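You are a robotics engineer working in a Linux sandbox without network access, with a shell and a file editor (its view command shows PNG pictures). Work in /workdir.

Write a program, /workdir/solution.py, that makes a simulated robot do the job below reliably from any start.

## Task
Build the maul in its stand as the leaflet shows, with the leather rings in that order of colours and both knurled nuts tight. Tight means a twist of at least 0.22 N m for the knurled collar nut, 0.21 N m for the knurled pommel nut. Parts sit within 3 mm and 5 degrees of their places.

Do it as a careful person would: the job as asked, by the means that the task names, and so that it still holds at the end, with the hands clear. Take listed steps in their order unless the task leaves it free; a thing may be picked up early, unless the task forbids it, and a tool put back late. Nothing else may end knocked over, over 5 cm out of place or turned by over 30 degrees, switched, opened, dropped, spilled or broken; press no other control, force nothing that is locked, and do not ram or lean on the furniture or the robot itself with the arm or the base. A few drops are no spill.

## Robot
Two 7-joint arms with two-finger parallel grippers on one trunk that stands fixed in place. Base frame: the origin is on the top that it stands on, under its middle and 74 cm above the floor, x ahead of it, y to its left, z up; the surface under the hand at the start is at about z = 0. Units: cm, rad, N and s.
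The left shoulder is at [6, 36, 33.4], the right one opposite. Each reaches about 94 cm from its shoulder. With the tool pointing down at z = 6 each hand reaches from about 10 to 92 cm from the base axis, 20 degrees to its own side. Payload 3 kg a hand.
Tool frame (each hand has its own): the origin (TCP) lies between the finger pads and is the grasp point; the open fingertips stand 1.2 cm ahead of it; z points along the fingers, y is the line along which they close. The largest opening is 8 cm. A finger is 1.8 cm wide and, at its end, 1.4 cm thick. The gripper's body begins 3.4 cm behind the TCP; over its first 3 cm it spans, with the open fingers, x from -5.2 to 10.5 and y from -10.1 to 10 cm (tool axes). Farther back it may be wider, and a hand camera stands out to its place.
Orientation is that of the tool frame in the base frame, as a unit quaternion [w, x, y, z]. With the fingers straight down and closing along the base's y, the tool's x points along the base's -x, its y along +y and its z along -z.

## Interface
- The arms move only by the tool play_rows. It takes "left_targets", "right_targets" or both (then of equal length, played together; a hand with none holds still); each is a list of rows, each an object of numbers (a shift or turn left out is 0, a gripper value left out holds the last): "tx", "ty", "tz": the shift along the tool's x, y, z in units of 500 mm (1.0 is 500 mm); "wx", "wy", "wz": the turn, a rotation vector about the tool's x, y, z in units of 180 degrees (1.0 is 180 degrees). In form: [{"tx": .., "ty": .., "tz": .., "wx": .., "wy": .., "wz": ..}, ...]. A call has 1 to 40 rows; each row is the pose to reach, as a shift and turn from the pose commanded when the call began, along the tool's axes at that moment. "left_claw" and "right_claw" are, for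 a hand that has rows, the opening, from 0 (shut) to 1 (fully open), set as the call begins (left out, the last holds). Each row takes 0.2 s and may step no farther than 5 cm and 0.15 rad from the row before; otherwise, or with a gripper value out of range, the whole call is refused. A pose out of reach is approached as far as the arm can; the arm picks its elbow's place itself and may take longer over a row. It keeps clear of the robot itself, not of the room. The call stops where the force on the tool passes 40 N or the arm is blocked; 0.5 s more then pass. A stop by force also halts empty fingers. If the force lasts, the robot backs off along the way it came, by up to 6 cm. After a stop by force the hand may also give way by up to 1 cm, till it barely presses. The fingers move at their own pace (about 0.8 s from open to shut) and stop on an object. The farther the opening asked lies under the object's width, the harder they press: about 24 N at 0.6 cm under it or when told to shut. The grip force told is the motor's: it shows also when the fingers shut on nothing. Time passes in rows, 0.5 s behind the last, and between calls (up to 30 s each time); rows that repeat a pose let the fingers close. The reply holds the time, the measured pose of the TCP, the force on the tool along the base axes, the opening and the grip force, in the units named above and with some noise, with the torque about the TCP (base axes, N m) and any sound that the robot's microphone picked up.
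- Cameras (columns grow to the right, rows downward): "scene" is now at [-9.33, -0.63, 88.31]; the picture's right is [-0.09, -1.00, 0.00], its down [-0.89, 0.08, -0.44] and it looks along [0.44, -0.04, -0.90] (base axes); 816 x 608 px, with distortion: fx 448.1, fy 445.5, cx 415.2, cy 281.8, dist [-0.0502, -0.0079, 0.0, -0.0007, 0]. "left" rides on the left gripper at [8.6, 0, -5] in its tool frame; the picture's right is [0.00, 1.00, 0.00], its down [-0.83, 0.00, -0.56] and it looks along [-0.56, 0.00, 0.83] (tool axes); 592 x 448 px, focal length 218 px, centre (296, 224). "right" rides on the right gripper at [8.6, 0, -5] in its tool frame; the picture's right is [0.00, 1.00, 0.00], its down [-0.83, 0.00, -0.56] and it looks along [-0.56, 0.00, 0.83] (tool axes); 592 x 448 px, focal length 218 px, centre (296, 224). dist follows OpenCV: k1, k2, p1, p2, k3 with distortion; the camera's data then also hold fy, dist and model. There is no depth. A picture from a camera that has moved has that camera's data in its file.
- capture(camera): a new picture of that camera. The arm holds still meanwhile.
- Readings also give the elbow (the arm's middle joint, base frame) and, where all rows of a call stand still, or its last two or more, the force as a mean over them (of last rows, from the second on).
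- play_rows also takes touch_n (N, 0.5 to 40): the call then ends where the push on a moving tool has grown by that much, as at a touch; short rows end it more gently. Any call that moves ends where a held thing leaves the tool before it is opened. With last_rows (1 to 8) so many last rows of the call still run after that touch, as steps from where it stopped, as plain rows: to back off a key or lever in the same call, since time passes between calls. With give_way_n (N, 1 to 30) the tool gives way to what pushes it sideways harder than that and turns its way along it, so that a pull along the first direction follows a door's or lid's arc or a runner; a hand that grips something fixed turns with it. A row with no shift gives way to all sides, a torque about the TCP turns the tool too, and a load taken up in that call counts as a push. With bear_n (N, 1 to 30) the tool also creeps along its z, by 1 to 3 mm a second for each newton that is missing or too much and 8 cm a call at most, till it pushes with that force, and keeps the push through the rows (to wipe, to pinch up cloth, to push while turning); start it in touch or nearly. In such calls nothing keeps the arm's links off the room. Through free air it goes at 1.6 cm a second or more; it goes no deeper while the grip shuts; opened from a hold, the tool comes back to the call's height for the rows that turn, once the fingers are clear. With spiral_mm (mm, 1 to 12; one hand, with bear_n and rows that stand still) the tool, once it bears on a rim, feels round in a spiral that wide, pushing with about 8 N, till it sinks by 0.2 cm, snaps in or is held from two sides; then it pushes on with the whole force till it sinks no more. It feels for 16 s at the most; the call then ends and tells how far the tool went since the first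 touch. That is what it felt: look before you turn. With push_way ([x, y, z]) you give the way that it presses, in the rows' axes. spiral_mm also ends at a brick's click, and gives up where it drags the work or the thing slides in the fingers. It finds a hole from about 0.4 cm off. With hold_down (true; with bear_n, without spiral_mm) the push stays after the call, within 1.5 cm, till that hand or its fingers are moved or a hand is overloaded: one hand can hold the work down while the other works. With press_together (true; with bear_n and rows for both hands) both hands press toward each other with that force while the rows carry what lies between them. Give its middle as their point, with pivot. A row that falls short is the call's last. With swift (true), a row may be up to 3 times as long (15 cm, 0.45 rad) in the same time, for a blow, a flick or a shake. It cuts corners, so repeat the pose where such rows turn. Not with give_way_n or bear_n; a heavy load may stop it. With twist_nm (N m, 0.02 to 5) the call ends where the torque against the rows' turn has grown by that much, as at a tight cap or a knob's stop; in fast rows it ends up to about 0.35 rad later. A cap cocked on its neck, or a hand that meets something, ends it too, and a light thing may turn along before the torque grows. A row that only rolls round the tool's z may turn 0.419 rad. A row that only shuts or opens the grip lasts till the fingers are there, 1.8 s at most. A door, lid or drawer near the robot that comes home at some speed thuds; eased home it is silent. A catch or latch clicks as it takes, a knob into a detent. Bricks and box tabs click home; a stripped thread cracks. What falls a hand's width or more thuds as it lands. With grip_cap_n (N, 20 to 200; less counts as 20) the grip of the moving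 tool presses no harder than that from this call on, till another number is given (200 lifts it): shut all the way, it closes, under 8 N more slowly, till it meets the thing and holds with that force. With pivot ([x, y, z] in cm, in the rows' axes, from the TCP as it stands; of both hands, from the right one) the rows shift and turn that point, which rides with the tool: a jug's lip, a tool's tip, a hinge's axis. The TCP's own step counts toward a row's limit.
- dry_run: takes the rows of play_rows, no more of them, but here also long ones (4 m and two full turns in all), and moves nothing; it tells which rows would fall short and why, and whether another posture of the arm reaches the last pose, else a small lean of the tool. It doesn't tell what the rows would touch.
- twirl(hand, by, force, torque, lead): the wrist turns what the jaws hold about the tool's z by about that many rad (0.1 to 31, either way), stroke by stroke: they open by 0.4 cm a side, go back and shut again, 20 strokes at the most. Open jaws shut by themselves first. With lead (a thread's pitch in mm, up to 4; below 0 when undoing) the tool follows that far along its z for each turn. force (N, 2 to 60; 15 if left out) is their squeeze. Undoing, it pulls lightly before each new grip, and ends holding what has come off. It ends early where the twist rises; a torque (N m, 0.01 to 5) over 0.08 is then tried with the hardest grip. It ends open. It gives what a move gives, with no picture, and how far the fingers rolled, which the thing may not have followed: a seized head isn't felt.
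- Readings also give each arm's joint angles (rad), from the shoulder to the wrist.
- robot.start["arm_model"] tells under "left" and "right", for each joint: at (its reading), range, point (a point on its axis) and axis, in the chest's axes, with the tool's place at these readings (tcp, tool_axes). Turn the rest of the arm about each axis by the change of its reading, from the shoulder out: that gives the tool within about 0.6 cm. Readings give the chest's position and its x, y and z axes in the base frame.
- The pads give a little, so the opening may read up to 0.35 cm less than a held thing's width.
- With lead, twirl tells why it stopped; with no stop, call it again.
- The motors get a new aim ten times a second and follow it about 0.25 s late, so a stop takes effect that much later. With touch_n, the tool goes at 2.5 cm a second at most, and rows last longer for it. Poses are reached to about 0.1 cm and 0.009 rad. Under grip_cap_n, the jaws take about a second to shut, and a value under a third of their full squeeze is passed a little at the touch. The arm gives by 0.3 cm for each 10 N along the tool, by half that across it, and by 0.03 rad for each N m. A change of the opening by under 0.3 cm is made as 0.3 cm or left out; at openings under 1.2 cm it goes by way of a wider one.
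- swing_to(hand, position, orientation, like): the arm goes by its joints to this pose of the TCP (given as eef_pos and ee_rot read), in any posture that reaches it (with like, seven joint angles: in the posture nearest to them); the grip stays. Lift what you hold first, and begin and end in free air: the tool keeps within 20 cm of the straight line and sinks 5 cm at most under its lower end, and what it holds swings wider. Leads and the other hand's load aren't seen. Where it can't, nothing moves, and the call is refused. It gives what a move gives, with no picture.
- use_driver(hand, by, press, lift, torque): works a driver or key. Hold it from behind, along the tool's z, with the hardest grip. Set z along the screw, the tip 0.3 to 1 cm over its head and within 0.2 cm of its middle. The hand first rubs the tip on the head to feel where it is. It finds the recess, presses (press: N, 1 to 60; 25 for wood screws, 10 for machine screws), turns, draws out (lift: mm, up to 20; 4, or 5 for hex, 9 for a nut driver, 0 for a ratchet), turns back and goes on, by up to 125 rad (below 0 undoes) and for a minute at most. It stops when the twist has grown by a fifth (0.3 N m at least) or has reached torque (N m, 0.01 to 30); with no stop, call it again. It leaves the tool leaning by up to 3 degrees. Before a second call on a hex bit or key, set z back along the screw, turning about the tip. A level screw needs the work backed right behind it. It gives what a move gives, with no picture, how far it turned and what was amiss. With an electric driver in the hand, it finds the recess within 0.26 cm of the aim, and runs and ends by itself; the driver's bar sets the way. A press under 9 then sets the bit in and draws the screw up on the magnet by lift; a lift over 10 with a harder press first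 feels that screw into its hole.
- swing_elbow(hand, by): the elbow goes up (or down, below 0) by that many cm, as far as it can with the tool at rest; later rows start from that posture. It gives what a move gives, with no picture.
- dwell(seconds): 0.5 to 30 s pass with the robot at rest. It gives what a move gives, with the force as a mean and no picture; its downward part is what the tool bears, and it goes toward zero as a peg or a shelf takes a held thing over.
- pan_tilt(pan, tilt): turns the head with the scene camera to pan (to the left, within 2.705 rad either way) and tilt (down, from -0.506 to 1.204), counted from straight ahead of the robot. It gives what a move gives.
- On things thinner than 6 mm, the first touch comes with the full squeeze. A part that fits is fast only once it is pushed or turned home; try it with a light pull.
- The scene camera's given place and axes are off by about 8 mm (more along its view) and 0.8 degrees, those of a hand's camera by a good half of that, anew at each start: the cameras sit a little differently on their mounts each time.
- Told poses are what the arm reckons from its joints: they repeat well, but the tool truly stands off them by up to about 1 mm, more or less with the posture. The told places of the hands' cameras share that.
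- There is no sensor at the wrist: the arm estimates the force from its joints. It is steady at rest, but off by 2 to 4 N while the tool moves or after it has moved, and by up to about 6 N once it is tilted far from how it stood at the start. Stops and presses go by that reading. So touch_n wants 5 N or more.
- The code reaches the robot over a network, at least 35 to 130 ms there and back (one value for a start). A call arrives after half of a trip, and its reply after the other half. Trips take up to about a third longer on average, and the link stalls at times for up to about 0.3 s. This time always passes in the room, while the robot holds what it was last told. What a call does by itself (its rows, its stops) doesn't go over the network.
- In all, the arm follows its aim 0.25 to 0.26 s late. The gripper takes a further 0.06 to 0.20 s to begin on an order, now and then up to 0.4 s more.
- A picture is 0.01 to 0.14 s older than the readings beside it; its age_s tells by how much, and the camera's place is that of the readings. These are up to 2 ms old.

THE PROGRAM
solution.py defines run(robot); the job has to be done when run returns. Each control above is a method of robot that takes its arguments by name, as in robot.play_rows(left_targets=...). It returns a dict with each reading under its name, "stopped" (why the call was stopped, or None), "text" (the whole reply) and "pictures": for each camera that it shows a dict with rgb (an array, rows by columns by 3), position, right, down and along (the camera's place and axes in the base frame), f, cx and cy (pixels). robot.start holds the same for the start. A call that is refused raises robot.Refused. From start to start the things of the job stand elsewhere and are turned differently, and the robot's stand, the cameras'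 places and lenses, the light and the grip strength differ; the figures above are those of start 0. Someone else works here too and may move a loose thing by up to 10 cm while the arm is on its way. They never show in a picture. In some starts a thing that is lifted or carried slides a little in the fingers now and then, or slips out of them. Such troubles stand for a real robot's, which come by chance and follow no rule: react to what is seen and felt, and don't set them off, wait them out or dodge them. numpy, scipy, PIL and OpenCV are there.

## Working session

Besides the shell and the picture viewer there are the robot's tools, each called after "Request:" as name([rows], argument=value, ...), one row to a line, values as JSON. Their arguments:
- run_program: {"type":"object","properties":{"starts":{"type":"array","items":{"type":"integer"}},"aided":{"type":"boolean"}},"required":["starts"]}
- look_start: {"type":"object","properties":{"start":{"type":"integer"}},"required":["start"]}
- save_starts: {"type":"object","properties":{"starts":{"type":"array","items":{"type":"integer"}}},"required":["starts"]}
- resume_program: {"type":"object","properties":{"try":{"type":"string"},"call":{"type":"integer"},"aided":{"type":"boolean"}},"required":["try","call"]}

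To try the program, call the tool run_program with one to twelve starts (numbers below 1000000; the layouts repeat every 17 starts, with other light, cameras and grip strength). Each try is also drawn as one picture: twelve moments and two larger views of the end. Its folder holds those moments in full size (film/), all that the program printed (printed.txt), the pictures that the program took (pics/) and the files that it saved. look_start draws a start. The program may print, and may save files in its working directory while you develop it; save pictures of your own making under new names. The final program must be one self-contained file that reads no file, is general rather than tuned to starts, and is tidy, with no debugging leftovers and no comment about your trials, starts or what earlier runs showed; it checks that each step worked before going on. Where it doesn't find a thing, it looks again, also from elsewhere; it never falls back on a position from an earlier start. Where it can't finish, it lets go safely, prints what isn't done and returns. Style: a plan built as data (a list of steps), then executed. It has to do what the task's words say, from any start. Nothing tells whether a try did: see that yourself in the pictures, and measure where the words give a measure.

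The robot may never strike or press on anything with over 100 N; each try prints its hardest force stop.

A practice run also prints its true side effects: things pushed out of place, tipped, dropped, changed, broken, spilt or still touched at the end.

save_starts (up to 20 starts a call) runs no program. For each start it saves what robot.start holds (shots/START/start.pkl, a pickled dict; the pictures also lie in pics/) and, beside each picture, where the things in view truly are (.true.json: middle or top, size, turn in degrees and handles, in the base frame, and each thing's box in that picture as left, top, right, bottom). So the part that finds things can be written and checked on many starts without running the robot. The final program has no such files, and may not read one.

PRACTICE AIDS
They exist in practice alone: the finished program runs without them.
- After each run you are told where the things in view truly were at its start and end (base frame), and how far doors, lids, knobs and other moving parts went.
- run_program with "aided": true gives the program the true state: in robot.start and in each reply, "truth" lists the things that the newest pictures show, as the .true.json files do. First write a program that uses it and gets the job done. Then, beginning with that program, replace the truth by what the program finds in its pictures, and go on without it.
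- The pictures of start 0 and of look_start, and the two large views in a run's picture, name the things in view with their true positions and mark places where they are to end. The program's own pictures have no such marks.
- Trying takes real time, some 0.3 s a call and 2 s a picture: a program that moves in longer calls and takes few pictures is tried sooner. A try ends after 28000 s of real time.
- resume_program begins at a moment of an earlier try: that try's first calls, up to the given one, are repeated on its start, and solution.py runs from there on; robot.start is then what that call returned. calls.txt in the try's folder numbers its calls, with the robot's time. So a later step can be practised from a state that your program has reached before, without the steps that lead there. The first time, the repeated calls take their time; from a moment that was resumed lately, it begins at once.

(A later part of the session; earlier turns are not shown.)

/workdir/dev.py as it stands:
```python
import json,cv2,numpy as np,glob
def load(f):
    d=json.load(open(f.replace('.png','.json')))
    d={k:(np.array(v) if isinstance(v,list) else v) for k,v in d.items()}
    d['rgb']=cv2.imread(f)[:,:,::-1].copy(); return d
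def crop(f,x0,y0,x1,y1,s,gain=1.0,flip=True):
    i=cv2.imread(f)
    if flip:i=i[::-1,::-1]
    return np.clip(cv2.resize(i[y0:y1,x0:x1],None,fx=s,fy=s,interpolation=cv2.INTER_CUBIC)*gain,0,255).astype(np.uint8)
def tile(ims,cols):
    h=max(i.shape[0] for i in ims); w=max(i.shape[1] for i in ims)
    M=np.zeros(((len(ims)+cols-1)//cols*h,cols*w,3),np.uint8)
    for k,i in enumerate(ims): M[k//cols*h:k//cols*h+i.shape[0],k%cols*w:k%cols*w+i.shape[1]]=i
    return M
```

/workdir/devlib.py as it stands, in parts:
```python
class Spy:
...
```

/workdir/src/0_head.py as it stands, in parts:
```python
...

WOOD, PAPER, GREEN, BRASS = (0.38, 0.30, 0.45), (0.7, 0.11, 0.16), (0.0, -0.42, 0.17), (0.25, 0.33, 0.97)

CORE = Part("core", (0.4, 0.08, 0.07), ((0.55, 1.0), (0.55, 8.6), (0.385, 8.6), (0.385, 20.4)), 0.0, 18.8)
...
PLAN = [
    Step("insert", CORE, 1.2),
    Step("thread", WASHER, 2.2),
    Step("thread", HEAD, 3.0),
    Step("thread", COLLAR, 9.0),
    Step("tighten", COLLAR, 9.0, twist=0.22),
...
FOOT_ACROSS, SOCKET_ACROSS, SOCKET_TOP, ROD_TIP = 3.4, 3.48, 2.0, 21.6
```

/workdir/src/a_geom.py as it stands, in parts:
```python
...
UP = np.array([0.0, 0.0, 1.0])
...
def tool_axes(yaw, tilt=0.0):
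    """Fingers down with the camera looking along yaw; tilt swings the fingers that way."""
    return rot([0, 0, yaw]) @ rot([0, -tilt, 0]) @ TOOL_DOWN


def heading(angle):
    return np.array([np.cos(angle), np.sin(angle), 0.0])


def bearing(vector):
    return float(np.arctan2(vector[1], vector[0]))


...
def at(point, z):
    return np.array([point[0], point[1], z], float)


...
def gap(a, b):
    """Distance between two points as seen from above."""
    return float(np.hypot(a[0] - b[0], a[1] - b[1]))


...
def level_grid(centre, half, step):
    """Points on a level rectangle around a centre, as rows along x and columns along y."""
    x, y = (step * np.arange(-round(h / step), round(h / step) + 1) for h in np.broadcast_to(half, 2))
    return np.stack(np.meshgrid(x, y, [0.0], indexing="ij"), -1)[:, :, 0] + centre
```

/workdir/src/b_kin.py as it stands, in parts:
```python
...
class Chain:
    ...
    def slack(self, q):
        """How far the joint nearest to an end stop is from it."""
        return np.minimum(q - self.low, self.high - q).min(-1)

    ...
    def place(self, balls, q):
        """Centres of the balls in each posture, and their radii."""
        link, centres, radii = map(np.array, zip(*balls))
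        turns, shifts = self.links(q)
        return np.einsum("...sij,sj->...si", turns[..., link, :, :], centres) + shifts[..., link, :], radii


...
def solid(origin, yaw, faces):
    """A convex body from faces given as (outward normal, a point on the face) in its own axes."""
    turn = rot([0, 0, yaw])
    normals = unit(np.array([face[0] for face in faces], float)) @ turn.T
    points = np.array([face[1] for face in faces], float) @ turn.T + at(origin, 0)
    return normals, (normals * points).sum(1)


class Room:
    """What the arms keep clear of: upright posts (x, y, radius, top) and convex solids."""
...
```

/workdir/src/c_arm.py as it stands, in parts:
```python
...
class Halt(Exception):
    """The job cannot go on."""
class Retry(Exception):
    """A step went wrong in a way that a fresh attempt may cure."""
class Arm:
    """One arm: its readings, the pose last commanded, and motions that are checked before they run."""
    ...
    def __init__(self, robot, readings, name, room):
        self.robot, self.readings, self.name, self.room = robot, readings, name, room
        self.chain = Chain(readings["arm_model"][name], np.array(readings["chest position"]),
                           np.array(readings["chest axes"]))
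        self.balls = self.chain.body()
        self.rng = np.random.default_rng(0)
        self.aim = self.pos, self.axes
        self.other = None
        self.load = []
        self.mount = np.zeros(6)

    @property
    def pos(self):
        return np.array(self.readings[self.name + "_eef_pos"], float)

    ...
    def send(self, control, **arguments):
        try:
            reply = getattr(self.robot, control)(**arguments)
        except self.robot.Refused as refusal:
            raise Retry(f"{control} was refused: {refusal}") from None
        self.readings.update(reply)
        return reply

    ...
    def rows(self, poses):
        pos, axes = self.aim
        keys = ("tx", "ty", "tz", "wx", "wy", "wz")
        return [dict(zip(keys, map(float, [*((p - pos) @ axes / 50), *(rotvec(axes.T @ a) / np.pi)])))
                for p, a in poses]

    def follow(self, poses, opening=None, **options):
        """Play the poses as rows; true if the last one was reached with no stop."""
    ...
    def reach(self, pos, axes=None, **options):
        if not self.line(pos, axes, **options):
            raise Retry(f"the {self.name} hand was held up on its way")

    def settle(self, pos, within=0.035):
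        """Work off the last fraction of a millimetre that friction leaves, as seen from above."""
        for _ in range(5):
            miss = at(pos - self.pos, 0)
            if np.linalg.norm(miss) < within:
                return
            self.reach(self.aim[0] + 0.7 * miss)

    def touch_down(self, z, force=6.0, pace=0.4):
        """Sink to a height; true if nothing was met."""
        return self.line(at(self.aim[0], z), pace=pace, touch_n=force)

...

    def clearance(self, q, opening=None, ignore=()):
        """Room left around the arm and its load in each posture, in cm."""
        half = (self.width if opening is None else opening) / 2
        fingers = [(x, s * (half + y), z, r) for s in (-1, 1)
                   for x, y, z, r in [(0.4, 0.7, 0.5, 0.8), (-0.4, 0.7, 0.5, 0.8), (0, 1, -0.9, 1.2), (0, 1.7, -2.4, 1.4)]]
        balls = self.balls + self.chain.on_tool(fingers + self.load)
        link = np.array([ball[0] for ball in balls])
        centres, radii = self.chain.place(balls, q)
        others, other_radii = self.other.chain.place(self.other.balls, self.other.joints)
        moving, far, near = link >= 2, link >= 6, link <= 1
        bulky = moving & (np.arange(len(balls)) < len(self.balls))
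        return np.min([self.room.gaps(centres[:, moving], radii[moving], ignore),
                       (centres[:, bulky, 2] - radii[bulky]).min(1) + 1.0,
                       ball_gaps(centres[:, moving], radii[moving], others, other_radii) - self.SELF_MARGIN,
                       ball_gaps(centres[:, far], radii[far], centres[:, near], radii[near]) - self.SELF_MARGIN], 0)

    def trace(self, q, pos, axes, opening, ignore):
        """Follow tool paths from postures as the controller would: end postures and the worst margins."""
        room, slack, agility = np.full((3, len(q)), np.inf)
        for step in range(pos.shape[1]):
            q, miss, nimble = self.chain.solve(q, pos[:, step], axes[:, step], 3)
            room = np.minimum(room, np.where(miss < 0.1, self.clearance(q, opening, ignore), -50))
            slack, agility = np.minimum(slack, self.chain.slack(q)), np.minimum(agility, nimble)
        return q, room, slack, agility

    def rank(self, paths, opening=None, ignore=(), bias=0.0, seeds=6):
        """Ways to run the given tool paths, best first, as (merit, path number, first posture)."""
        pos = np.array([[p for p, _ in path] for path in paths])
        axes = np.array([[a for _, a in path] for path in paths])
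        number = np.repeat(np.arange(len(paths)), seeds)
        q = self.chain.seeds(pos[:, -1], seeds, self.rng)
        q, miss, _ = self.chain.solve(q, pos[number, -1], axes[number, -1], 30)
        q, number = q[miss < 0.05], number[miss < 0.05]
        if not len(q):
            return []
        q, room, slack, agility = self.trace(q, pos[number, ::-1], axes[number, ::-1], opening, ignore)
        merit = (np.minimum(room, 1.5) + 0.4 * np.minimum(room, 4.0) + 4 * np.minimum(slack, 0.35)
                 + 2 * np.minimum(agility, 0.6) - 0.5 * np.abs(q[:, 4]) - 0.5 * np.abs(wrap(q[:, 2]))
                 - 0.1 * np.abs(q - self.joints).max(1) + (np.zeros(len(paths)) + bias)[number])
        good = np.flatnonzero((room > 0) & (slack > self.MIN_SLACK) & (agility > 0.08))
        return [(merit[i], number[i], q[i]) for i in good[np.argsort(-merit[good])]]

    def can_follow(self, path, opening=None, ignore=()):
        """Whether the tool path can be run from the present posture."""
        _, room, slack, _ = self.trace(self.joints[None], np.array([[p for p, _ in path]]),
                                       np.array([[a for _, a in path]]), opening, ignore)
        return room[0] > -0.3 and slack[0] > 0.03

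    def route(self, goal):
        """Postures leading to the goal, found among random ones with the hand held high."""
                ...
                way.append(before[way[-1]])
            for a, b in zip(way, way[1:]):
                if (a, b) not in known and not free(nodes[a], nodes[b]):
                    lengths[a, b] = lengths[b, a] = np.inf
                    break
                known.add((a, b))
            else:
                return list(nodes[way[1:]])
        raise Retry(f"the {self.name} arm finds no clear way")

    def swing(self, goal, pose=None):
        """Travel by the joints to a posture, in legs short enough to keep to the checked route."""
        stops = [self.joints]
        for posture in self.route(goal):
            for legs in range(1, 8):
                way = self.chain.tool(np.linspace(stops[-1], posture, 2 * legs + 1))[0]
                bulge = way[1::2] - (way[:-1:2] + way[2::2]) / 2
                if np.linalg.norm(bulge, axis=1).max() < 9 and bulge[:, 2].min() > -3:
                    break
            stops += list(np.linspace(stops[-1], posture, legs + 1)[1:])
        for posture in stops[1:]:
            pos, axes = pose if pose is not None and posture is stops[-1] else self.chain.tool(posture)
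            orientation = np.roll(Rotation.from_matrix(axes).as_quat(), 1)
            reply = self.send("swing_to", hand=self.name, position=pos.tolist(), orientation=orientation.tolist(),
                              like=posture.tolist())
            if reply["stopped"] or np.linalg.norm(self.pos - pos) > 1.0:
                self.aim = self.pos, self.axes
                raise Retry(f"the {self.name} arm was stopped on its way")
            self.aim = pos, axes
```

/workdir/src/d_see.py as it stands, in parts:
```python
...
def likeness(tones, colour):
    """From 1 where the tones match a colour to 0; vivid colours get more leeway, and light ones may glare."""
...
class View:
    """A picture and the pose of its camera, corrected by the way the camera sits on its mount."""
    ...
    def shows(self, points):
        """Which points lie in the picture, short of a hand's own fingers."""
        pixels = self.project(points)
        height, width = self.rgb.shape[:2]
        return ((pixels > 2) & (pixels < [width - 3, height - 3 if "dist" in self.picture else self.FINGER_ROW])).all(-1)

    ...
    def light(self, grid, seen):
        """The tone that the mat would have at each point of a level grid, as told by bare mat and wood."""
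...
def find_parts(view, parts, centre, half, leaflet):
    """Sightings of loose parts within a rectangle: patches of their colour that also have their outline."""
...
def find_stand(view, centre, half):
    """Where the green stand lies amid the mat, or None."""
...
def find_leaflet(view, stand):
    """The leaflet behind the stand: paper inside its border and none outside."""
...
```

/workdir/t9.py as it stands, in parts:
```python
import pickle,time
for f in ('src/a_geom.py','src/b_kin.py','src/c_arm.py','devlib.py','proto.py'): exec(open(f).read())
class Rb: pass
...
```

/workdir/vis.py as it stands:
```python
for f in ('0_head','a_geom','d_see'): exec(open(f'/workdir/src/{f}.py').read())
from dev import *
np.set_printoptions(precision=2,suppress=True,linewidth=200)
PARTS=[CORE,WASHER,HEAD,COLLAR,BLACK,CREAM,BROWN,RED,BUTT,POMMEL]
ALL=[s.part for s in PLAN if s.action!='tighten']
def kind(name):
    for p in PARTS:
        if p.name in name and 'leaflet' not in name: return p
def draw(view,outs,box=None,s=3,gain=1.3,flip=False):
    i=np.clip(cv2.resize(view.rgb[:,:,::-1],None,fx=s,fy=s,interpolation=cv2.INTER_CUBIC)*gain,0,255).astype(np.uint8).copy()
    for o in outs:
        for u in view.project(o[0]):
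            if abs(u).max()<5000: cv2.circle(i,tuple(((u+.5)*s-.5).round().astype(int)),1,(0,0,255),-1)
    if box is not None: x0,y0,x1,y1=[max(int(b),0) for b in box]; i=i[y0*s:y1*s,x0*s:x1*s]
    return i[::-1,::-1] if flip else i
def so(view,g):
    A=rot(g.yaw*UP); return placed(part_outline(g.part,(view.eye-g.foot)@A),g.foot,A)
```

```bash
cd /workdir && sed -i 's/(0.7, 0.11, 0.16), (0.0, -0.42, 0.17)/(0.8, 0.10, 0.09), (-0.14, -0.29, 0.09)/' src/0_head.py && python3 - <<'EOF'
s=open('src/c_arm.py').read()
s=s.replace('''        self.other = None
        self.load = []
        self.mount = np.zeros(6)
''','''        self.other = None
        self.parking = None  # the posture in which it keeps out of the other arm's way
        self.load = []       # balls that wrap what it holds, in tool axes
        self.mount = np.zeros(6)
        self.axis = None     # where this arm reckons the middle of the stand to be
''')
s=s.replace('''    # Rows
''','''    def look(self):
        return View(self.send("capture", camera=self.name)["pictures"][self.name], self.mount)

    # Rows
''')
a=s.index('    def settle'); b=s.index('    def touch_down')
s=s[:a]+s[b:]
s=s.replace('''    def clearance(self, q, opening=None, ignore=()):
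        """Room left around the arm and its load in each posture, in cm."""''','''    def clearance(self, q, opening=None, ignore=(), other=None):
        """Room left around the arm and its load in each posture, in cm, given the other arm's posture."""''')
s=s.replace("self.other.chain.place(self.other.balls, self.other.joints)","self.other.chain.place(self.other.balls, self.other.joints if other is None else other)")
s=s.replace("self.clearance(q, opening, ignore), -50))","self.clearance(q, opening, ignore, self.other.parking), -50))")
s=s.replace('''        return room[0] > -0.3 and slack[0] > 0.03
''','''        if room[0] < -0.3 or slack[0] < 0.03:
            return False
        return "every row is in reach" in self.send("dry_run", **{self.name + "_targets": self.rows(path)})["text"]
''')
open('src/c_arm.py','w').write(s)
EOF
cat > src/e_job.py <<'EOF'

# ---------------------------------------------------------------- the bench

YAWS = np.radians(np.arange(0, 360, 15))


def box(origin, low, high):
    return solid(origin, 0, [(sign * axis, corner) for sign, corner in ((-1, low), (1, high)) for axis in np.eye(3)])


def board(edge, yaw, right, left):
    """A leaflet that leans back from its lower edge, with all that lies behind it."""
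    return solid(edge, yaw, [((-0.866, 0, 0.5), (-0.8, 0, 0)), (UP, 27.3 * UP),
                             ((0, -1, 0), (0, right, 0)), ((0, 1, 0), (0, left, 0))])


class Bench:
    """What is known of the stand, the loose parts and the room, and the ways of finding out."""

    def __init__(self, robot):
        self.room = Room()
        readings = dict(robot.start)
        self.arms = left, right = [Arm(robot, readings, name, self.room) for name in ("left", "right")]
        left.other, right.other = right, left
        self.scene_mount = np.zeros(6)
        self.stand = self.leaflet = None
        self.loose = []
        self.wanted = [step.part for step in PLAN if step.action != "tighten"]
        self.room.posts["mast foot"] = (0, 0, 5.4, 5.2)
        self.room.solids["mast bracket"] = box((0, 0), (-10, -2.8, 0), (7.4, 2.8, 11))
        self.room.solids["mast"] = solid((0, 0), 0, [((1, 0, 0.2), (2, 0, 11)), ((-1, 0, -0.2), (-2.5, 0, 11)),
                                                     ((0, 1, 0), (0, 2.3, 0)), ((0, -1, 0), (0, -2.3, 0))])

    # Choosing and moving an arm

    def park(self, arm):
        """Turn an arm as far away from the bench as the walls allow."""
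        if arm.parking is not None and np.abs(arm.joints - arm.parking).max() < 0.3:
            return
        turns = np.linspace(0.2, 2.0, 10)
        poses = [(at(arm.chain.shoulder + 42 * heading(turn), 42), tool_axes(turn))
                 for turn in turns * np.sign(arm.chain.shoulder[1])]
        for _, number, posture in arm.rank([[pose] for pose in poses], bias=2 * turns, seeds=1)[:1]:
            arm.swing(posture, poses[number])
        arm.parking = arm.joints

    def take_up(self, options, opening=None, ignore=()):
        """Bring a hand to the start of the best tool path that it can really follow.

        Options are (arm, paths, bias); the answer is the arm and the path's number, or None."""
        ranked = []
        for arm, paths, bias in options:
            resting = arm.parking is not None and np.abs(arm.joints - arm.parking).max() < 0.3
            ranked += [(merit - 0.3 * resting, arm, paths[number], number, posture)
                       for merit, number, posture in arm.rank(paths, opening, ignore, bias)]
        tried = []
        for _, arm, path, number, posture in sorted(ranked, key=lambda option: -option[0]):
            if len(tried) < 5 and all(np.abs(posture - other).max() > 0.4 for other in tried):
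                tried.append(posture)
                self.park(arm.other)
                if arm.swing(posture, path[0]) and (len(path) == 1 or arm.can_follow(path, opening, ignore)):
                    return arm, number
        return None

    def look_down_on(self, spot, arms, yaws=YAWS[::2], height=28.0):
        """A hand camera's view of a spot on the bench, or None if no hand gets there."""
        paths = [[(at(spot - back * heading(yaw), height), tool_axes(yaw))] for yaw in yaws for back in (7, 16)]
        chosen = self.take_up([(arm, paths, np.tile([1, 0], len(yaws))) for arm in arms])
        return chosen and chosen[0].look()

    # Getting to know the room

    def scene_view(self, spot):
        """The head camera's view toward a spot, with both arms out of the way."""
        for arm in self.arms:
            self.park(arm)
        arm.send("pan_tilt", pan=bearing(spot - [-10, 0, 0]), tilt=1.1)
        return View(arm.send("capture", camera="scene")["pictures"]["scene"], self.scene_mount)

    def set_walls(self, ahead, right):
        self.room.solids["wall ahead"] = solid((ahead, 0), 0, [((-1, 0, 0), (0, 0, 0))])
        self.room.solids["wall on the right"] = solid((0, right), 0, [((0, 1, 0), (0, 0, 0))])

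    def prepare(self):
        """Find the stand, calibrate all cameras on it, and map the bench."""
        for arm in self.arms:
            arm.reach(at(arm.pos, max(arm.pos[2], 36)), opening=8)
        extent = np.concatenate([arm.chain.place(arm.balls, arm.joints)[0] for arm in self.arms])
        self.set_walls(max(58, extent[:, 0].max() + 6), min(-68, extent[:, 1].min() - 6))
        self.room.solids["unknown"] = box((0, 0), (25, -200, 0), (200, 200, 27.3))
        for side in (10, 40, -20):
            scene = self.scene_view(np.array([35, side, 0]))
            self.stand = find_stand(scene, (40, side), (32, 60))
            if self.stand is not None:
                break
        else:
            raise Halt("the stand was not found")
        self.set_walls(self.stand[0] + 33, self.stand[1] - 103)
        self.room.solids["unknown"] = box(self.stand, (20, -200, 0), (200, 200, 27.3))
        self.room.solids["unseen parts"] = box(self.stand, (-15, -45, 0), (200, 45, 22))
        for arm in self.arms:
            self.calibrate_hand(arm)
        if not self.hands:
            raise Halt("no hand camera could be calibrated")
        scene = self.scene_view(self.stand)
        seen = find_stand(scene, self.stand, 15)
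        if seen is not None:
            self.scene_mount = calibrate([scene], self.stand, 8.0, known=True)[0]
        self.leaflet = find_leaflet(scene, self.stand)
        if self.leaflet is None:
            raise Halt("the leaflet was not found")
        del self.room.solids["unknown"]
        self.set_walls(self.stand[0] + 36.5, self.stand[1] - 109)
        self.room.solids["leaflet"] = board(self.leaflet.edge, self.leaflet.yaw, -22, 22)
        self.room.solids["next leaflet"] = board(self.stand + [14.5, 0, 0], 0, -200, -52)
        self.room.solids["stand"] = box(self.stand, (-3.4, -5.8, 0), (3.4, 5.8, SOCKET_TOP))
        self.survey(self.wanted, scene)
        del self.room.solids["unseen parts"]

    @property
    def hands(self):
        """The arms whose cameras are calibrated."""
        return [arm for arm in self.arms if arm.axis is not None]

    def calibrate_hand(self, arm):
        facing, views = bearing(self.stand - arm.chain.shoulder), []
        for turn, aside in ((0, 0), (1.5, 9), (3.0, -9), (-1.5, 9), (-0.5, -9)):
            yaws = facing + turn + np.array([-0.5, -0.25, 0, 0.25, 0.5])
            view = self.look_down_on(self.stand + aside * heading(facing + turn + np.pi / 2), [arm], yaws, 27.0)
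            seen = view and find_stand(view, self.stand, 22)
            if seen is not None:
                self.stand = self.stand if views or self.hands else seen
                views.append(view)
        if len(views) >= 2:
            mount, axis, quality = calibrate(views, self.stand, 2.5)
            if quality > 0.5:
                arm.mount, arm.axis = mount, at(axis, 0)
                self.stand = self.hands[0].axis

    # Keeping track of the loose parts

    def note(self, sightings, gone=()):
        self.loose = sightings + [old for old in self.loose if all(old is not lost for lost in gone)
                                  and all(gap(old.foot, new.foot) > 3 for new in sightings)]
        self.room.posts = {name: post for name, post in self.room.posts.items() if isinstance(name, str)}
        for thing in self.loose:
            x, y = thing.foot[:2]
            self.room.posts[id(thing)] = (x, y, thing.part.radius + 0.15, thing.part.height)
            if thing.part is CORE:
                self.room.posts[-id(thing)] = (x, y, 2.1, 1.0)

    def scan(self, view, centre, half):
        """Note the parts that a view shows around a place, other than those on the maul."""
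        sightings = find_parts(view, set(self.wanted), centre, half, self.leaflet)
        self.note([thing for thing in sightings if (np.abs(thing.foot - self.stand)[:2] > [4.3, 6.7]).any()])

    def missing(self, parts):
        return {part.name for part in parts if parts.count(part) > sum(thing.part is part for thing in self.loose)}

    def survey(self, parts, scene=None):
        """Look for parts all over the bench: from the head, and where that fails from the hands."""
        self.scan(scene or self.scene_view(self.stand), self.stand + [-1, -3, 0], (38, 46))
        spots = [self.stand + [x, y, 0] for x in (-20, 0, 18) for y in (28, 0, -28)]
        for spot in spots:
            if not self.missing(parts):
                return
            view = self.look_down_on(spot, self.hands)
            if view:
                self.scan(view, spot, 20)
EOF
python3 - <<'EOF'
s=open('/workdir/src/c_arm.py').read()
s=s.replace('''        raise Retry(f"the {self.name} arm finds no clear way")
''','''        return []
''')
s=s.replace('''        """Travel by the joints to a posture, in legs short enough to keep to the checked route."""''','''        """Travel by the joints to a posture, in legs short enough to keep to the route; true if there is a way."""''')
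s=s.replace('''            reply = self.send("swing_to", hand=self.name, position=pos.tolist(), orientation=orientation.tolist(),
                              like=posture.tolist())
''','''            try:
                reply = self.send("swing_to", hand=self.name, position=pos.tolist(),
                                  orientation=orientation.tolist(), like=posture.tolist())
            except Retry:
                return False
''')
s=s.replace('''                raise Retry(f"the {self.name} arm was stopped on its way")
            self.aim = pos, axes
''','''                raise Retry(f"the {self.name} arm was stopped on its way")
            self.aim = pos, axes
        return len(stops) > 1
''')
open('/workdir/src/c_arm.py','w').write(s)
EOF
cat > mk.sh <<'EOF'
#!/bin/sh
cd /workdir; cat src/0_head.py src/a_geom.py src/d_see.py src/b_kin.py src/c_arm.py src/e_job.py "$@" > solution.py
EOF
cat > r3.py <<'EOF'
def run(robot):
    np.set_printoptions(precision=3,suppress=True,linewidth=200)
    global calibrate
    c0=calibrate
    def calibrate(views,*a,**k):
        r=c0(views,*a,**k); print('CAL',len(views),*r); return r
    robot=Spy(robot,False); b=Bench(robot); b.prepare()
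    print('calls',robot.n,'missing',b.missing(b.wanted),b.leaflet)
    T=robot.capture(camera='scene').get('truth',[])
    for g in b.loose:
        t=min(T,key=lambda t:gap(t['centre'],g.foot)); print(g.part.name,'|',t['name'],(g.foot-t['centre'])[:2].round(2),round(float(g.score),2))
EOF
sh mk.sh devlib.py r3.py
```

```text
(no output)
```

Request:
run_program(starts=[1,16,9], aided=true)

```text
start 1: the program ran to its end; ended at 70 s after 39 calls; force stops 0; side effects: none; picture: runs/037_start1/film.png
truly, at the start (base frame, cm): maul core middle [59.9, 31.3, 10.2], turned -16.0 degrees; wide brass washer middle [42.9, 25.7, 0.4], turned 9.0 degrees; nylon head middle [14.1, 20.8, 3.0], turned 160.0 degrees; black leather ring middle [26.9, 2.3, 0.5], turned 98.0 degrees; cream leather ring middle [27.4, 31.3, 0.5], turned -12.0 degrees; brown leather ring middle [31.0, -24.6, 0.5], turned 38.0 degrees; brown leather ring middle [26.9, -13.1, 0.5], turned 7.0 degrees; red leather ring middle [9.8, -21.8, 0.5], turned 72.0 degrees; brown leather ring middle [44.0, 0.7, 0.5], turned -72.0 degrees; brown leather ring middle [36.7, -7.0, 0.5], turned 100.0 degrees; cream leather ring middle [16.4, 7.3, 0.5], turned 80.0 degrees; black leather ring middle [41.2, -23.3, 0.5], turned 101.0 degrees; butt plate middle [28.1, 15.9, 0.4], turned 44.0 degrees; knurled collar nut middle [29.4, 24.6, 0.8], turned 118.0 degrees; knurled pommel nut middle [34.8, 16.3, 1.1], turned -174.0 degrees; maul leaflet middle [61.0, -0.6, 13.3], turned -92.0 degrees
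truly, at the end (base frame, cm): maul core middle [59.9, 31.3, 10.2], turned -16.0 degrees; wide brass washer middle [42.9, 25.7, 0.4], turned 9.0 degrees; nylon head middle [14.1, 20.8, 3.0], turned 160.0 degrees; black leather ring middle [26.9, 2.3, 0.5], turned 98.0 degrees; cream leather ring middle [27.4, 31.3, 0.5], turned -12.0 degrees; brown leather ring middle [31.0, -24.6, 0.5], turned 38.0 degrees; brown leather ring middle [26.9, -13.1, 0.5], turned 7.0 degrees; red leather ring middle [9.8, -21.8, 0.5], turned 72.0 degrees; brown leather ring middle [44.0, 0.7, 0.5], turned -72.0 degrees; brown leather ring middle [36.7, -7.0, 0.5], turned 100.0 degrees; cream leather ring middle [16.4, 7.3, 0.5], turned 80.0 degrees; black leather ring middle [41.2, -23.3, 0.5], turned 101.0 degrees; butt plate middle [28.1, 15.9, 0.4], turned 44.0 degrees; knurled collar nut middle [29.4, 24.6, 0.8], turned 118.0 degrees; knurled pommel nut middle [34.8, 16.3, 1.1], turned -174.0 degrees
CAL 3 [-0.203  0.158 -0.383 -0.008  0.009 -0.003] [35.845  4.585 -0.007] 1.0
CAL 5 [-0.373  0.201 -1.179  0.002 -0.001 -0.   ] [35.962  4.476 -0.014] 0.9977777777777778
CAL 1 [ 0.027  0.111 -1.871 -0.006 -0.001  0.005] [35.845  4.585 -0.   ] 1.0
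calls 38 missing set() Leaflet(edge=array([51.445, -0.215,  0.   ]), yaw=np.float64(-0.024999999999999994))
black leather ring | black leather ring [-0.1   0.01] 0.86
butt plate | butt plate [-0.14  0.07] 0.86
brass washer | wide brass washer [-0.18  0.01] 0.84
black leather ring | black leather ring [-0.3   0.03] 0.84
red leather ring | red leather ring [-0.2  -0.01] 0.84
cream leather ring | cream leather ring [-0.05  0.15] 0.82
cream leather ring | cream leather ring [-0.09  0.03] 0.82
brown leather ring | brown leather ring [-0.17  0.13] 0.8
brown leather ring | brown leather ring [-0.24 -0.03] 0.8
brown leather ring | brown leather ring [-0.15 -0.07] 0.8
nylon head | nylon head [-0.15  0.18] 0.79
collar nut | knurled collar nut [-0.19  0.1 ] 0.78
brown leather ring | brown leather ring [-0.19  0.05] 0.76
core | maul core [-0.42  0.03] 0.74
pommel nut | knurled pommel nut [-0.11  0.15] 0.67

start 16: the program crashed; ended at 61 s after 40 calls; force stops 1, the hardest at 176 N; side effects: none; picture: runs/037_start16/film.png
truly, at the start (base frame, cm): maul core middle [25.0, 52.8, 10.2], turned -45.0 degrees; wide brass washer middle [35.3, 70.4, 0.4], turned 66.0 degrees; nylon head middle [10.7, 63.7, 3.0], turned -74.0 degrees; black leather ring middle [39.4, 23.4, 0.5], turned 54.0 degrees; cream leather ring middle [37.9, 6.4, 0.5], turned 169.0 degrees; brown leather ring middle [27.2, 39.6, 0.5], turned -50.0 degrees; brown leather ring middle [41.9, 17.0, 0.5], turned -24.0 degrees; red leather ring middle [18.8, 48.1, 0.5], turned 73.0 degrees; brown leather ring middle [41.7, 50.8, 0.5], turned -127.0 degrees; brown leather ring middle [30.5, 28.3, 0.5], turned -105.0 degrees; cream leather ring middle [57.6, 14.8, 0.5], turned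 -126.0 degrees; black leather ring middle [13.6, 19.4, 0.5], turned 3.0 degrees; butt plate middle [38.5, 60.5, 0.4], turned 2.0 degrees; knurled collar nut middle [39.4, 32.7, 0.8], turned -146.0 degrees; knurled pommel nut middle [42.8, 70.7, 1.1], turned 150.0 degrees; letter m type middle [43.0, -9.5, 1.3], turned -90.0 degrees
truly, at the end (base frame, cm): black leather ring middle [39.4, 23.4, 0.5], turned 54.0 degrees; cream leather ring middle [37.9, 6.4, 0.5], turned 169.0 degrees; brown leather ring middle [27.2, 39.6, 0.5], turned -50.0 degrees; brown leather ring middle [41.9, 17.0, 0.5], turned -24.0 degrees; brown leather ring middle [41.7, 50.8, 0.5], turned -127.0 degrees; brown leather ring middle [30.5, 28.3, 0.5], turned -105.0 degrees; cream leather ring middle [57.6, 14.8, 0.5], turned -126.0 degrees; black leather ring middle [13.6, 19.4, 0.5], turned 3.0 degrees; butt plate middle [38.5, 60.5, 0.4], turned 2.0 degrees; knurled collar nut middle [39.4, 32.7, 0.8], turned -146.0 degrees; maul leaflet middle [56.9, 45.5, 13.3], turned -85.0 degrees; name stamp leaflet middle [60.4, -29.5, 13.3], turned -90.0 degrees
CAL 3 [ 2.815  0.184 -1.265  0.013 -0.084  0.008] [52.601 31.529 -0.007] 0.5111111111111111
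#40 61.2 swing l [64.88, 27.45, 28.12] F [-1.4, 0.9, -0.8] M [0.03, -0.33, 0.0] w 8.0 0.3 stops so far: 1, the hardest at 176 N stopped (left hand): the force on the tool passed its limit at 176 N (the readings are from after the stop); the commanded pose is now the measured one ('dq', np.float64(0.58))
Traceback (most recent call last):
  File "solution.py", line 994, in run
    robot=Spy(robot,False); b=Bench(robot); b.prepare()
                                            ~~~~~~~~~^^
  File "solution.py", line 910, in prepare
    self.survey(self.wanted, scene)
    ~~~~~~~~~~~^^^^^^^^^^^^^^^^^^^^
  File "solution.py", line 960, in survey
    view = self.look_down_on(spot, self.hands)
  File "solution.py", line 861, in look_down_on
    chosen = self.take_up([(arm, paths, np.tile([1, 0], len(yaws))) for arm in arms])
  File "solution.py", line 854, in take_up
    if arm.swing(posture, path[0]) and (len(path) == 1 or arm.can_follow(path, opening, ignore)):
       ~~~~~~~~~^^^^^^^^^^^^^^^^^^
  File "solution.py", line 791, in swing
    raise Retry(f"the {self.name} arm was stopped on its way")
<run_path>.Retry: the left arm was stopped on its way

start 9: the program ran to its end; ended at 67 s after 38 calls; force stops 0; side effects: none; picture: runs/037_start9/film.png
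truly, at the start (base frame, cm): maul core middle [34.9, 22.8, 10.2], turned 114.0 degrees; wide brass washer middle [17.6, 24.8, 0.4], turned -93.0 degrees; nylon head middle [22.4, 38.4, 3.0], turned -94.0 degrees; black leather ring middle [30.2, 15.8, 0.5], turned 97.0 degrees; cream leather ring middle [13.5, -13.6, 0.5], turned 42.0 degrees; brown leather ring middle [20.3, -15.7, 0.5], turned -29.0 degrees; brown leather ring middle [26.3, -23.4, 0.5], turned 67.0 degrees; red leather ring middle [14.2, 8.8, 0.5], turned 50.0 degrees; brown leather ring middle [-1.1, -16.6, 0.5], turned 7.0 degrees; brown leather ring middle [36.0, -12.6, 0.5], turned 82.0 degrees; cream leather ring middle [17.2, 0.8, 0.5], turned 111.0 degrees; black leather ring middle [28.6, -6.8, 0.5], turned -80.0 degrees; butt plate middle [39.5, 32.4, 0.4], turned 141.0 degrees; knurled collar nut middle [26.3, 25.2, 0.8], turned -86.0 degrees; knurled pommel nut middle [24.3, 20.0, 1.1], turned 78.0 degrees; maul leaflet middle [50.4, 4.5, 13.3], turned -90.0 degrees
truly, at the end (base frame, cm): maul core middle [34.9, 22.8, 10.2], turned 114.0 degrees; wide brass washer middle [17.6, 24.8, 0.4], turned -93.0 degrees; nylon head middle [22.4, 38.4, 3.0], turned -94.0 degrees; black leather ring middle [30.2, 15.8, 0.5], turned 97.0 degrees; cream leather ring middle [13.5, -13.6, 0.5], turned 42.0 degrees; brown leather ring middle [20.3, -15.7, 0.5], turned -29.0 degrees; brown leather ring middle [26.3, -23.4, 0.5], turned 67.0 degrees; red leather ring middle [14.2, 8.8, 0.5], turned 50.0 degrees; brown leather ring middle [-1.1, -16.6, 0.5], turned 7.0 degrees; brown leather ring middle [36.0, -12.6, 0.5], turned 82.0 degrees; cream leather ring middle [17.2, 0.8, 0.5], turned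 111.0 degrees; black leather ring middle [28.6, -6.8, 0.5], turned -80.0 degrees; butt plate middle [39.5, 32.4, 0.4], turned 141.0 degrees; knurled collar nut middle [26.3, 25.2, 0.8], turned -86.0 degrees; knurled pommel nut middle [24.3, 20.0, 1.1], turned 78.0 degrees
CAL 2 [ 0.034 -0.137 -0.099 -0.002 -0.005  0.003] [26.014  4.601 -0.   ] 1.0
CAL 5 [-0.633 -0.326  0.252  0.003 -0.006  0.004] [25.992  4.467  0.014] 0.9966666666666667
CAL 1 [-0.038  0.017 -1.026  0.004  0.003  0.   ] [26.014  4.601 -0.   ] 1.0
calls 37 missing set() Leaflet(edge=array([41.214,  4.601,  0.   ]), yaw=np.float64(0.0))
cream leather ring | cream leather ring [-0.04  0.05] 0.88
brass washer | wide brass washer [-0.09  0.19] 0.87
cream leather ring | cream leather ring [-0.09 -0.05] 0.87
black leather ring | black leather ring [ 0.05 -0.1 ] 0.86
black leather ring | black leather ring [0.06 0.16] 0.86
brown leather ring | brown leather ring [-0.14  0.05] 0.86
butt plate | butt plate [0.13 0.32] 0.84
nylon head | nylon head [-0.1   0.24] 0.84
brown leather ring | brown leather ring [ 0.13 -0.05] 0.82
core | maul core [0.1  0.19] 0.82
collar nut | knurled collar nut [-0.04  0.26] 0.82
brown leather ring | brown leather ring [ 0.08 -0.11] 0.8
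red leather ring | red leather ring [-0.19  0.05] 0.8
brown leather ring | brown leather ring [-0.14 -0.06] 0.78
pommel nut | knurled pommel nut [0.04 0.21] 0.78
```

```bash
cd /workdir && cut -c1-150 runs/037_start16/calls.txt | head -45; python3 -c "
from dev import *
F=sorted(glob.glob('runs/037_start16/pics/*.png'))[1:]; print([f[-14:] for f in F])
cv2.imwrite('v/a.png',tile([cv2.resize(cv2.imread(f),(520,390)) for f in F[:9]],3))"
```

```text
1 1.0 s play_rows
2 2.5 s play_rows
3 5.3 s swing_to
4 7.4 s swing_to
5 9.5 s swing_to
6 10.9 s pan_tilt
7 10.9 s capture
8 13.2 s swing_to
9 15.2 s swing_to
10 15.3 s capture
11 20.0 s swing_to
12 20.1 s capture
13 21.8 s swing_to
14 21.8 s capture
15 24.7 s swing_to
16 27.3 s swing_to
17 29.8 s swing_to
18 32.1 s swing_to
19 32.1 s capture
20 34.3 s swing_to
21 34.4 s capture
22 35.6 s swing_to
23 37.3 s swing_to
24 39.6 s swing_to
25 40.8 s pan_tilt
26 40.9 s capture
27 45.1 s swing_to
28 45.2 s capture
29 47.8 s swing_to
30 47.9 s capture
31 50.2 s swing_to
32 50.3 s capture
33 52.4 s swing_to
34 54.7 s swing_to
35 54.8 s capture
36 57.0 s swing_to
37 57.0 s capture
38 59.3 s swing_to
39 59.4 s capture
40 61.2 s swing_to
['/000_right.png', '/000_scene.png', '/009_scene.png', 's/012_left.png', 's/015_left.png', 's/017_left.png', '/023_right.png', '/026_right.png', '/032_scene.png', 's/034_left.png', 's/037_left.png', 's/039_left.png', 's/043_left.png', 's/045_left.png', 's/047_left.png']
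```

View /workdir/v/a.png

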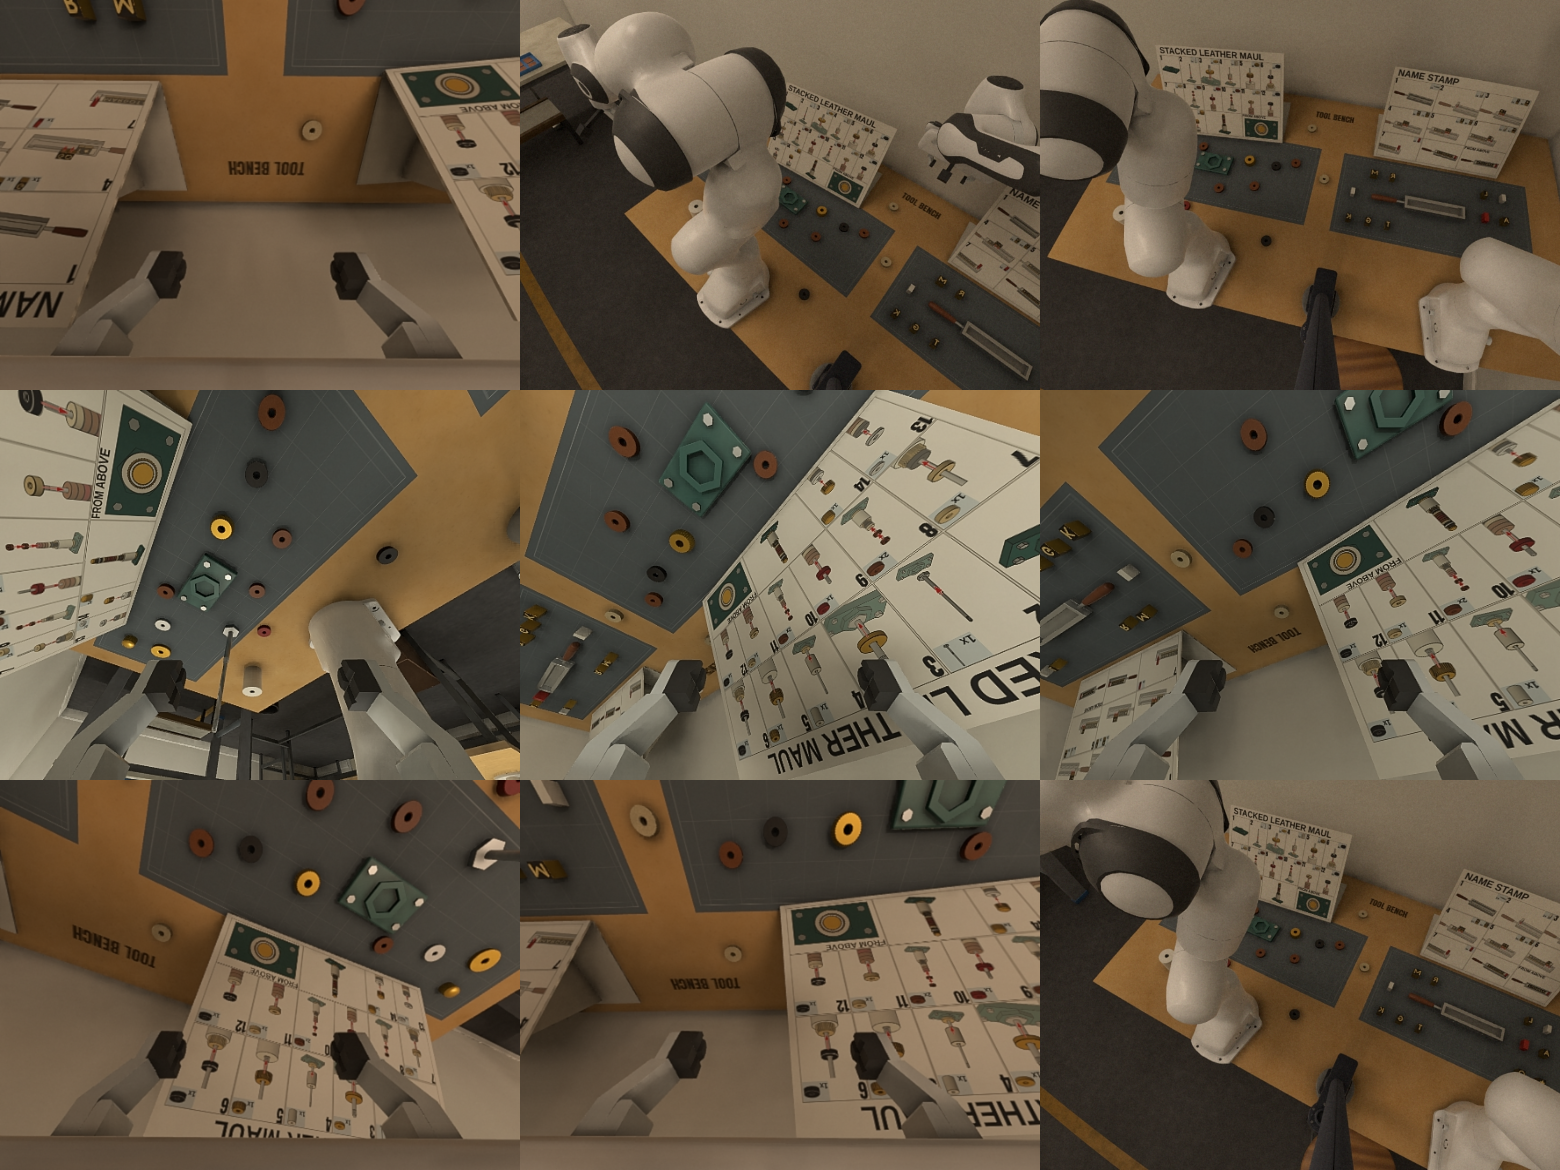

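```bash
cd /workdir
cat > t19.py <<'EOF'
exec(open('vis.py').read())
import os
def scores(view,centre,half):
    step=0.4
    grid = level_grid(at(centre, 1.5), half, step)
    seen = view.shows(grid)
    tones = view.tones(grid) - view.light(grid, seen)
    size = np.abs(level_grid(0, 9, step))[..., :2]
    inside, near, far = ((size < np.add([3.3, 5.7], margin)).all(-1) for margin in (0, 1, 3))
    F=lambda c,m:cv2.filter2D(likeness(tones, c) * seen, -1, np.float32(m / m.sum()))
    return grid,F(GREEN,inside),F((0,0,0),far&~near),F(GREEN,far&~near),F(PAPER,far)
ST={0:(36,4.5)}
R=[]
files=[(f,1,(36,4.5)) for f in glob.glob('runs/037_start1/pics/*.png')]+[(f,9,(26,4.5)) for f in glob.glob('runs/037_start9/pics/*.png')]+[(f,16,(35,41)) for f in glob.glob('runs/037_start16/pics/*.png')]
for s in sorted(map(int,os.listdir('shots')))[::2]:
    S=find_stand(View(load(f'shots/{s}/pics/000_scene.png')),(30,0),(12,70)) if s%17!=16 else (35,43)
    files+=[(f'shots/{s}/pics/000_{c}.png',s,S) for c in ('scene','left','right')]
A=[];B=[]
for f,s,S in files:
    v=View(load(f)); g,a,b,c,d=scores(v,(40,10),(32,60)); dist=np.linalg.norm(g[...,:2]-S[:2],axis=2)
    sc=(a-c)*np.minimum(b,.5)*2
    for m,L in ((dist<7,A),(dist>10,B)):
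        k=np.unravel_index((sc*m).argmax(),sc.shape)
        if L is B or v.shows(at(S,0)+[[4,6,0],[-4,6,0],[4,-6,0],[-4,-6,0]]).all(): L.append((sc[k],a[k],b[k],c[k],d[k],f))
for r in sorted(A)[:14]: print('T',np.array(r[:5]),r[5])
print(np.median([r[:5] for r in A],0),len(A))
for r in sorted(B)[::-1][:6]: print('F',np.array(r[:5]),r[5])
EOF
python3 t19.py; grep -c capture runs/037_start{1,9}/calls.txt
```

```text
T [0.05 0.06 0.88 0.01 0.01] runs/037_start16/pics/037_left.png
T [0.12 0.14 0.92 0.02 0.01] runs/037_start9/pics/021_left.png
T [0.16 0.18 0.88 0.02 0.01] runs/037_start9/pics/023_left.png
T [0.19 0.2  0.85 0.01 0.01] runs/037_start16/pics/012_left.png
T [0.2  0.21 0.87 0.01 0.01] runs/037_start16/pics/023_right.png
T [0.21 0.23 0.89 0.02 0.02] runs/037_start1/pics/019_left.png
T [0.22 0.23 0.88 0.02 0.02] runs/037_start1/pics/021_left.png
T [0.22 0.43 0.28 0.04 0.  ] shots/6/pics/000_left.png
T [0.25 0.26 0.54 0.01 0.01] runs/037_start16/pics/039_left.png
T [0.26 0.28 0.93 0.02 0.01] runs/037_start9/pics/034_right.png
T [0.44 0.45 0.69 0.01 0.02] shots/18/pics/000_right.png
T [0.48 0.49 0.87 0.01 0.01] runs/037_start16/pics/045_left.png
T [0.53 0.54 0.51 0.01 0.16] runs/037_start16/pics/000_scene.png
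T [0.53 0.54 0.51 0.01 0.16] shots/16/pics/000_scene.png
[0.7  0.72 0.89 0.02 0.01] 84
F [0.28 0.44 0.33 0.02 0.35] shots/36/pics/000_right.png
F [0.26 0.37 0.6  0.11 0.02] shots/900013/pics/000_scene.png
F [0.26 0.34 0.67 0.08 0.01] runs/037_start16/pics/000_left.png
F [0.26 0.4  0.33 0.02 0.35] shots/4/pics/000_right.png
F [0.24 0.34 0.37 0.01 0.34] shots/24/pics/000_right.png
F [0.23 0.32 0.52 0.09 0.02] shots/12/pics/000_left.png
runs/037_start1/calls.txt:13
runs/037_start9/calls.txt:12
```

```bash
cd /workdir && python3 - <<'EOF'
s=open('t19.py').read()
s=s.replace("    return grid,F(GREEN,inside),F((0,0,0),far&~near),F(GREEN,far&~near),F(PAPER,far)","    G=lambda m:cv2.filter2D(np.float32(np.clip(-10*tones[...,1]-.6,0,1)*seen), -1, np.float32(m / m.sum()))\n    return grid,G(inside),F((0,0,0),far&~near),G(far&~near),F(PAPER,far)")
s=s.replace("sc=(a-c)*np.minimum(b,.5)*2","sc=(a-c)*np.minimum(b,.4)*2.5").replace("dist>10","dist>12")
open('t19.py','w').write(s)
EOF
python3 t19.py
```

```text
T [0.32 0.32 0.88 0.   0.01] runs/037_start16/pics/037_left.png
T [0.59 0.97 0.28 0.12 0.  ] shots/6/pics/000_left.png
T [0.59 0.59 0.95 0.   0.01] runs/037_start9/pics/021_left.png
T [0.67 0.68 0.94 0.   0.01] runs/037_start9/pics/023_left.png
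T [0.71 0.71 0.87 0.   0.01] runs/037_start16/pics/012_left.png
T [0.72 0.72 0.9  0.   0.02] runs/037_start1/pics/019_left.png
T [0.72 0.72 0.88 0.   0.02] runs/037_start1/pics/021_left.png
T [0.73 0.73 0.89 0.   0.01] runs/037_start16/pics/023_right.png
T [0.79 0.79 0.93 0.   0.01] runs/037_start9/pics/034_right.png
T [0.81 0.81 0.51 0.   0.16] runs/037_start16/pics/000_scene.png
T [0.81 0.81 0.51 0.   0.16] shots/16/pics/000_scene.png
T [0.82 0.82 0.78 0.   0.01] runs/037_start16/pics/000_left.png
T [0.82 0.82 0.78 0.   0.01] shots/16/pics/000_left.png
T [0.84 0.84 0.58 0.   0.1 ] runs/037_start16/pics/032_scene.png
[0.93 0.93 0.89 0.   0.01] 84
F [0.48 0.49 0.91 0.01 0.  ] runs/037_start9/pics/000_left.png
F [0.43 0.53 0.33 0.02 0.35] shots/4/pics/000_right.png
F [0.43 0.55 0.33 0.03 0.35] shots/36/pics/000_right.png
F [0.42 0.56 0.32 0.04 0.31] runs/037_start16/pics/012_left.png
F [0.42 0.46 0.37 0.   0.34] shots/24/pics/000_right.png
F [0.4  0.49 0.34 0.02 0.32] runs/037_start16/pics/026_right.png
```

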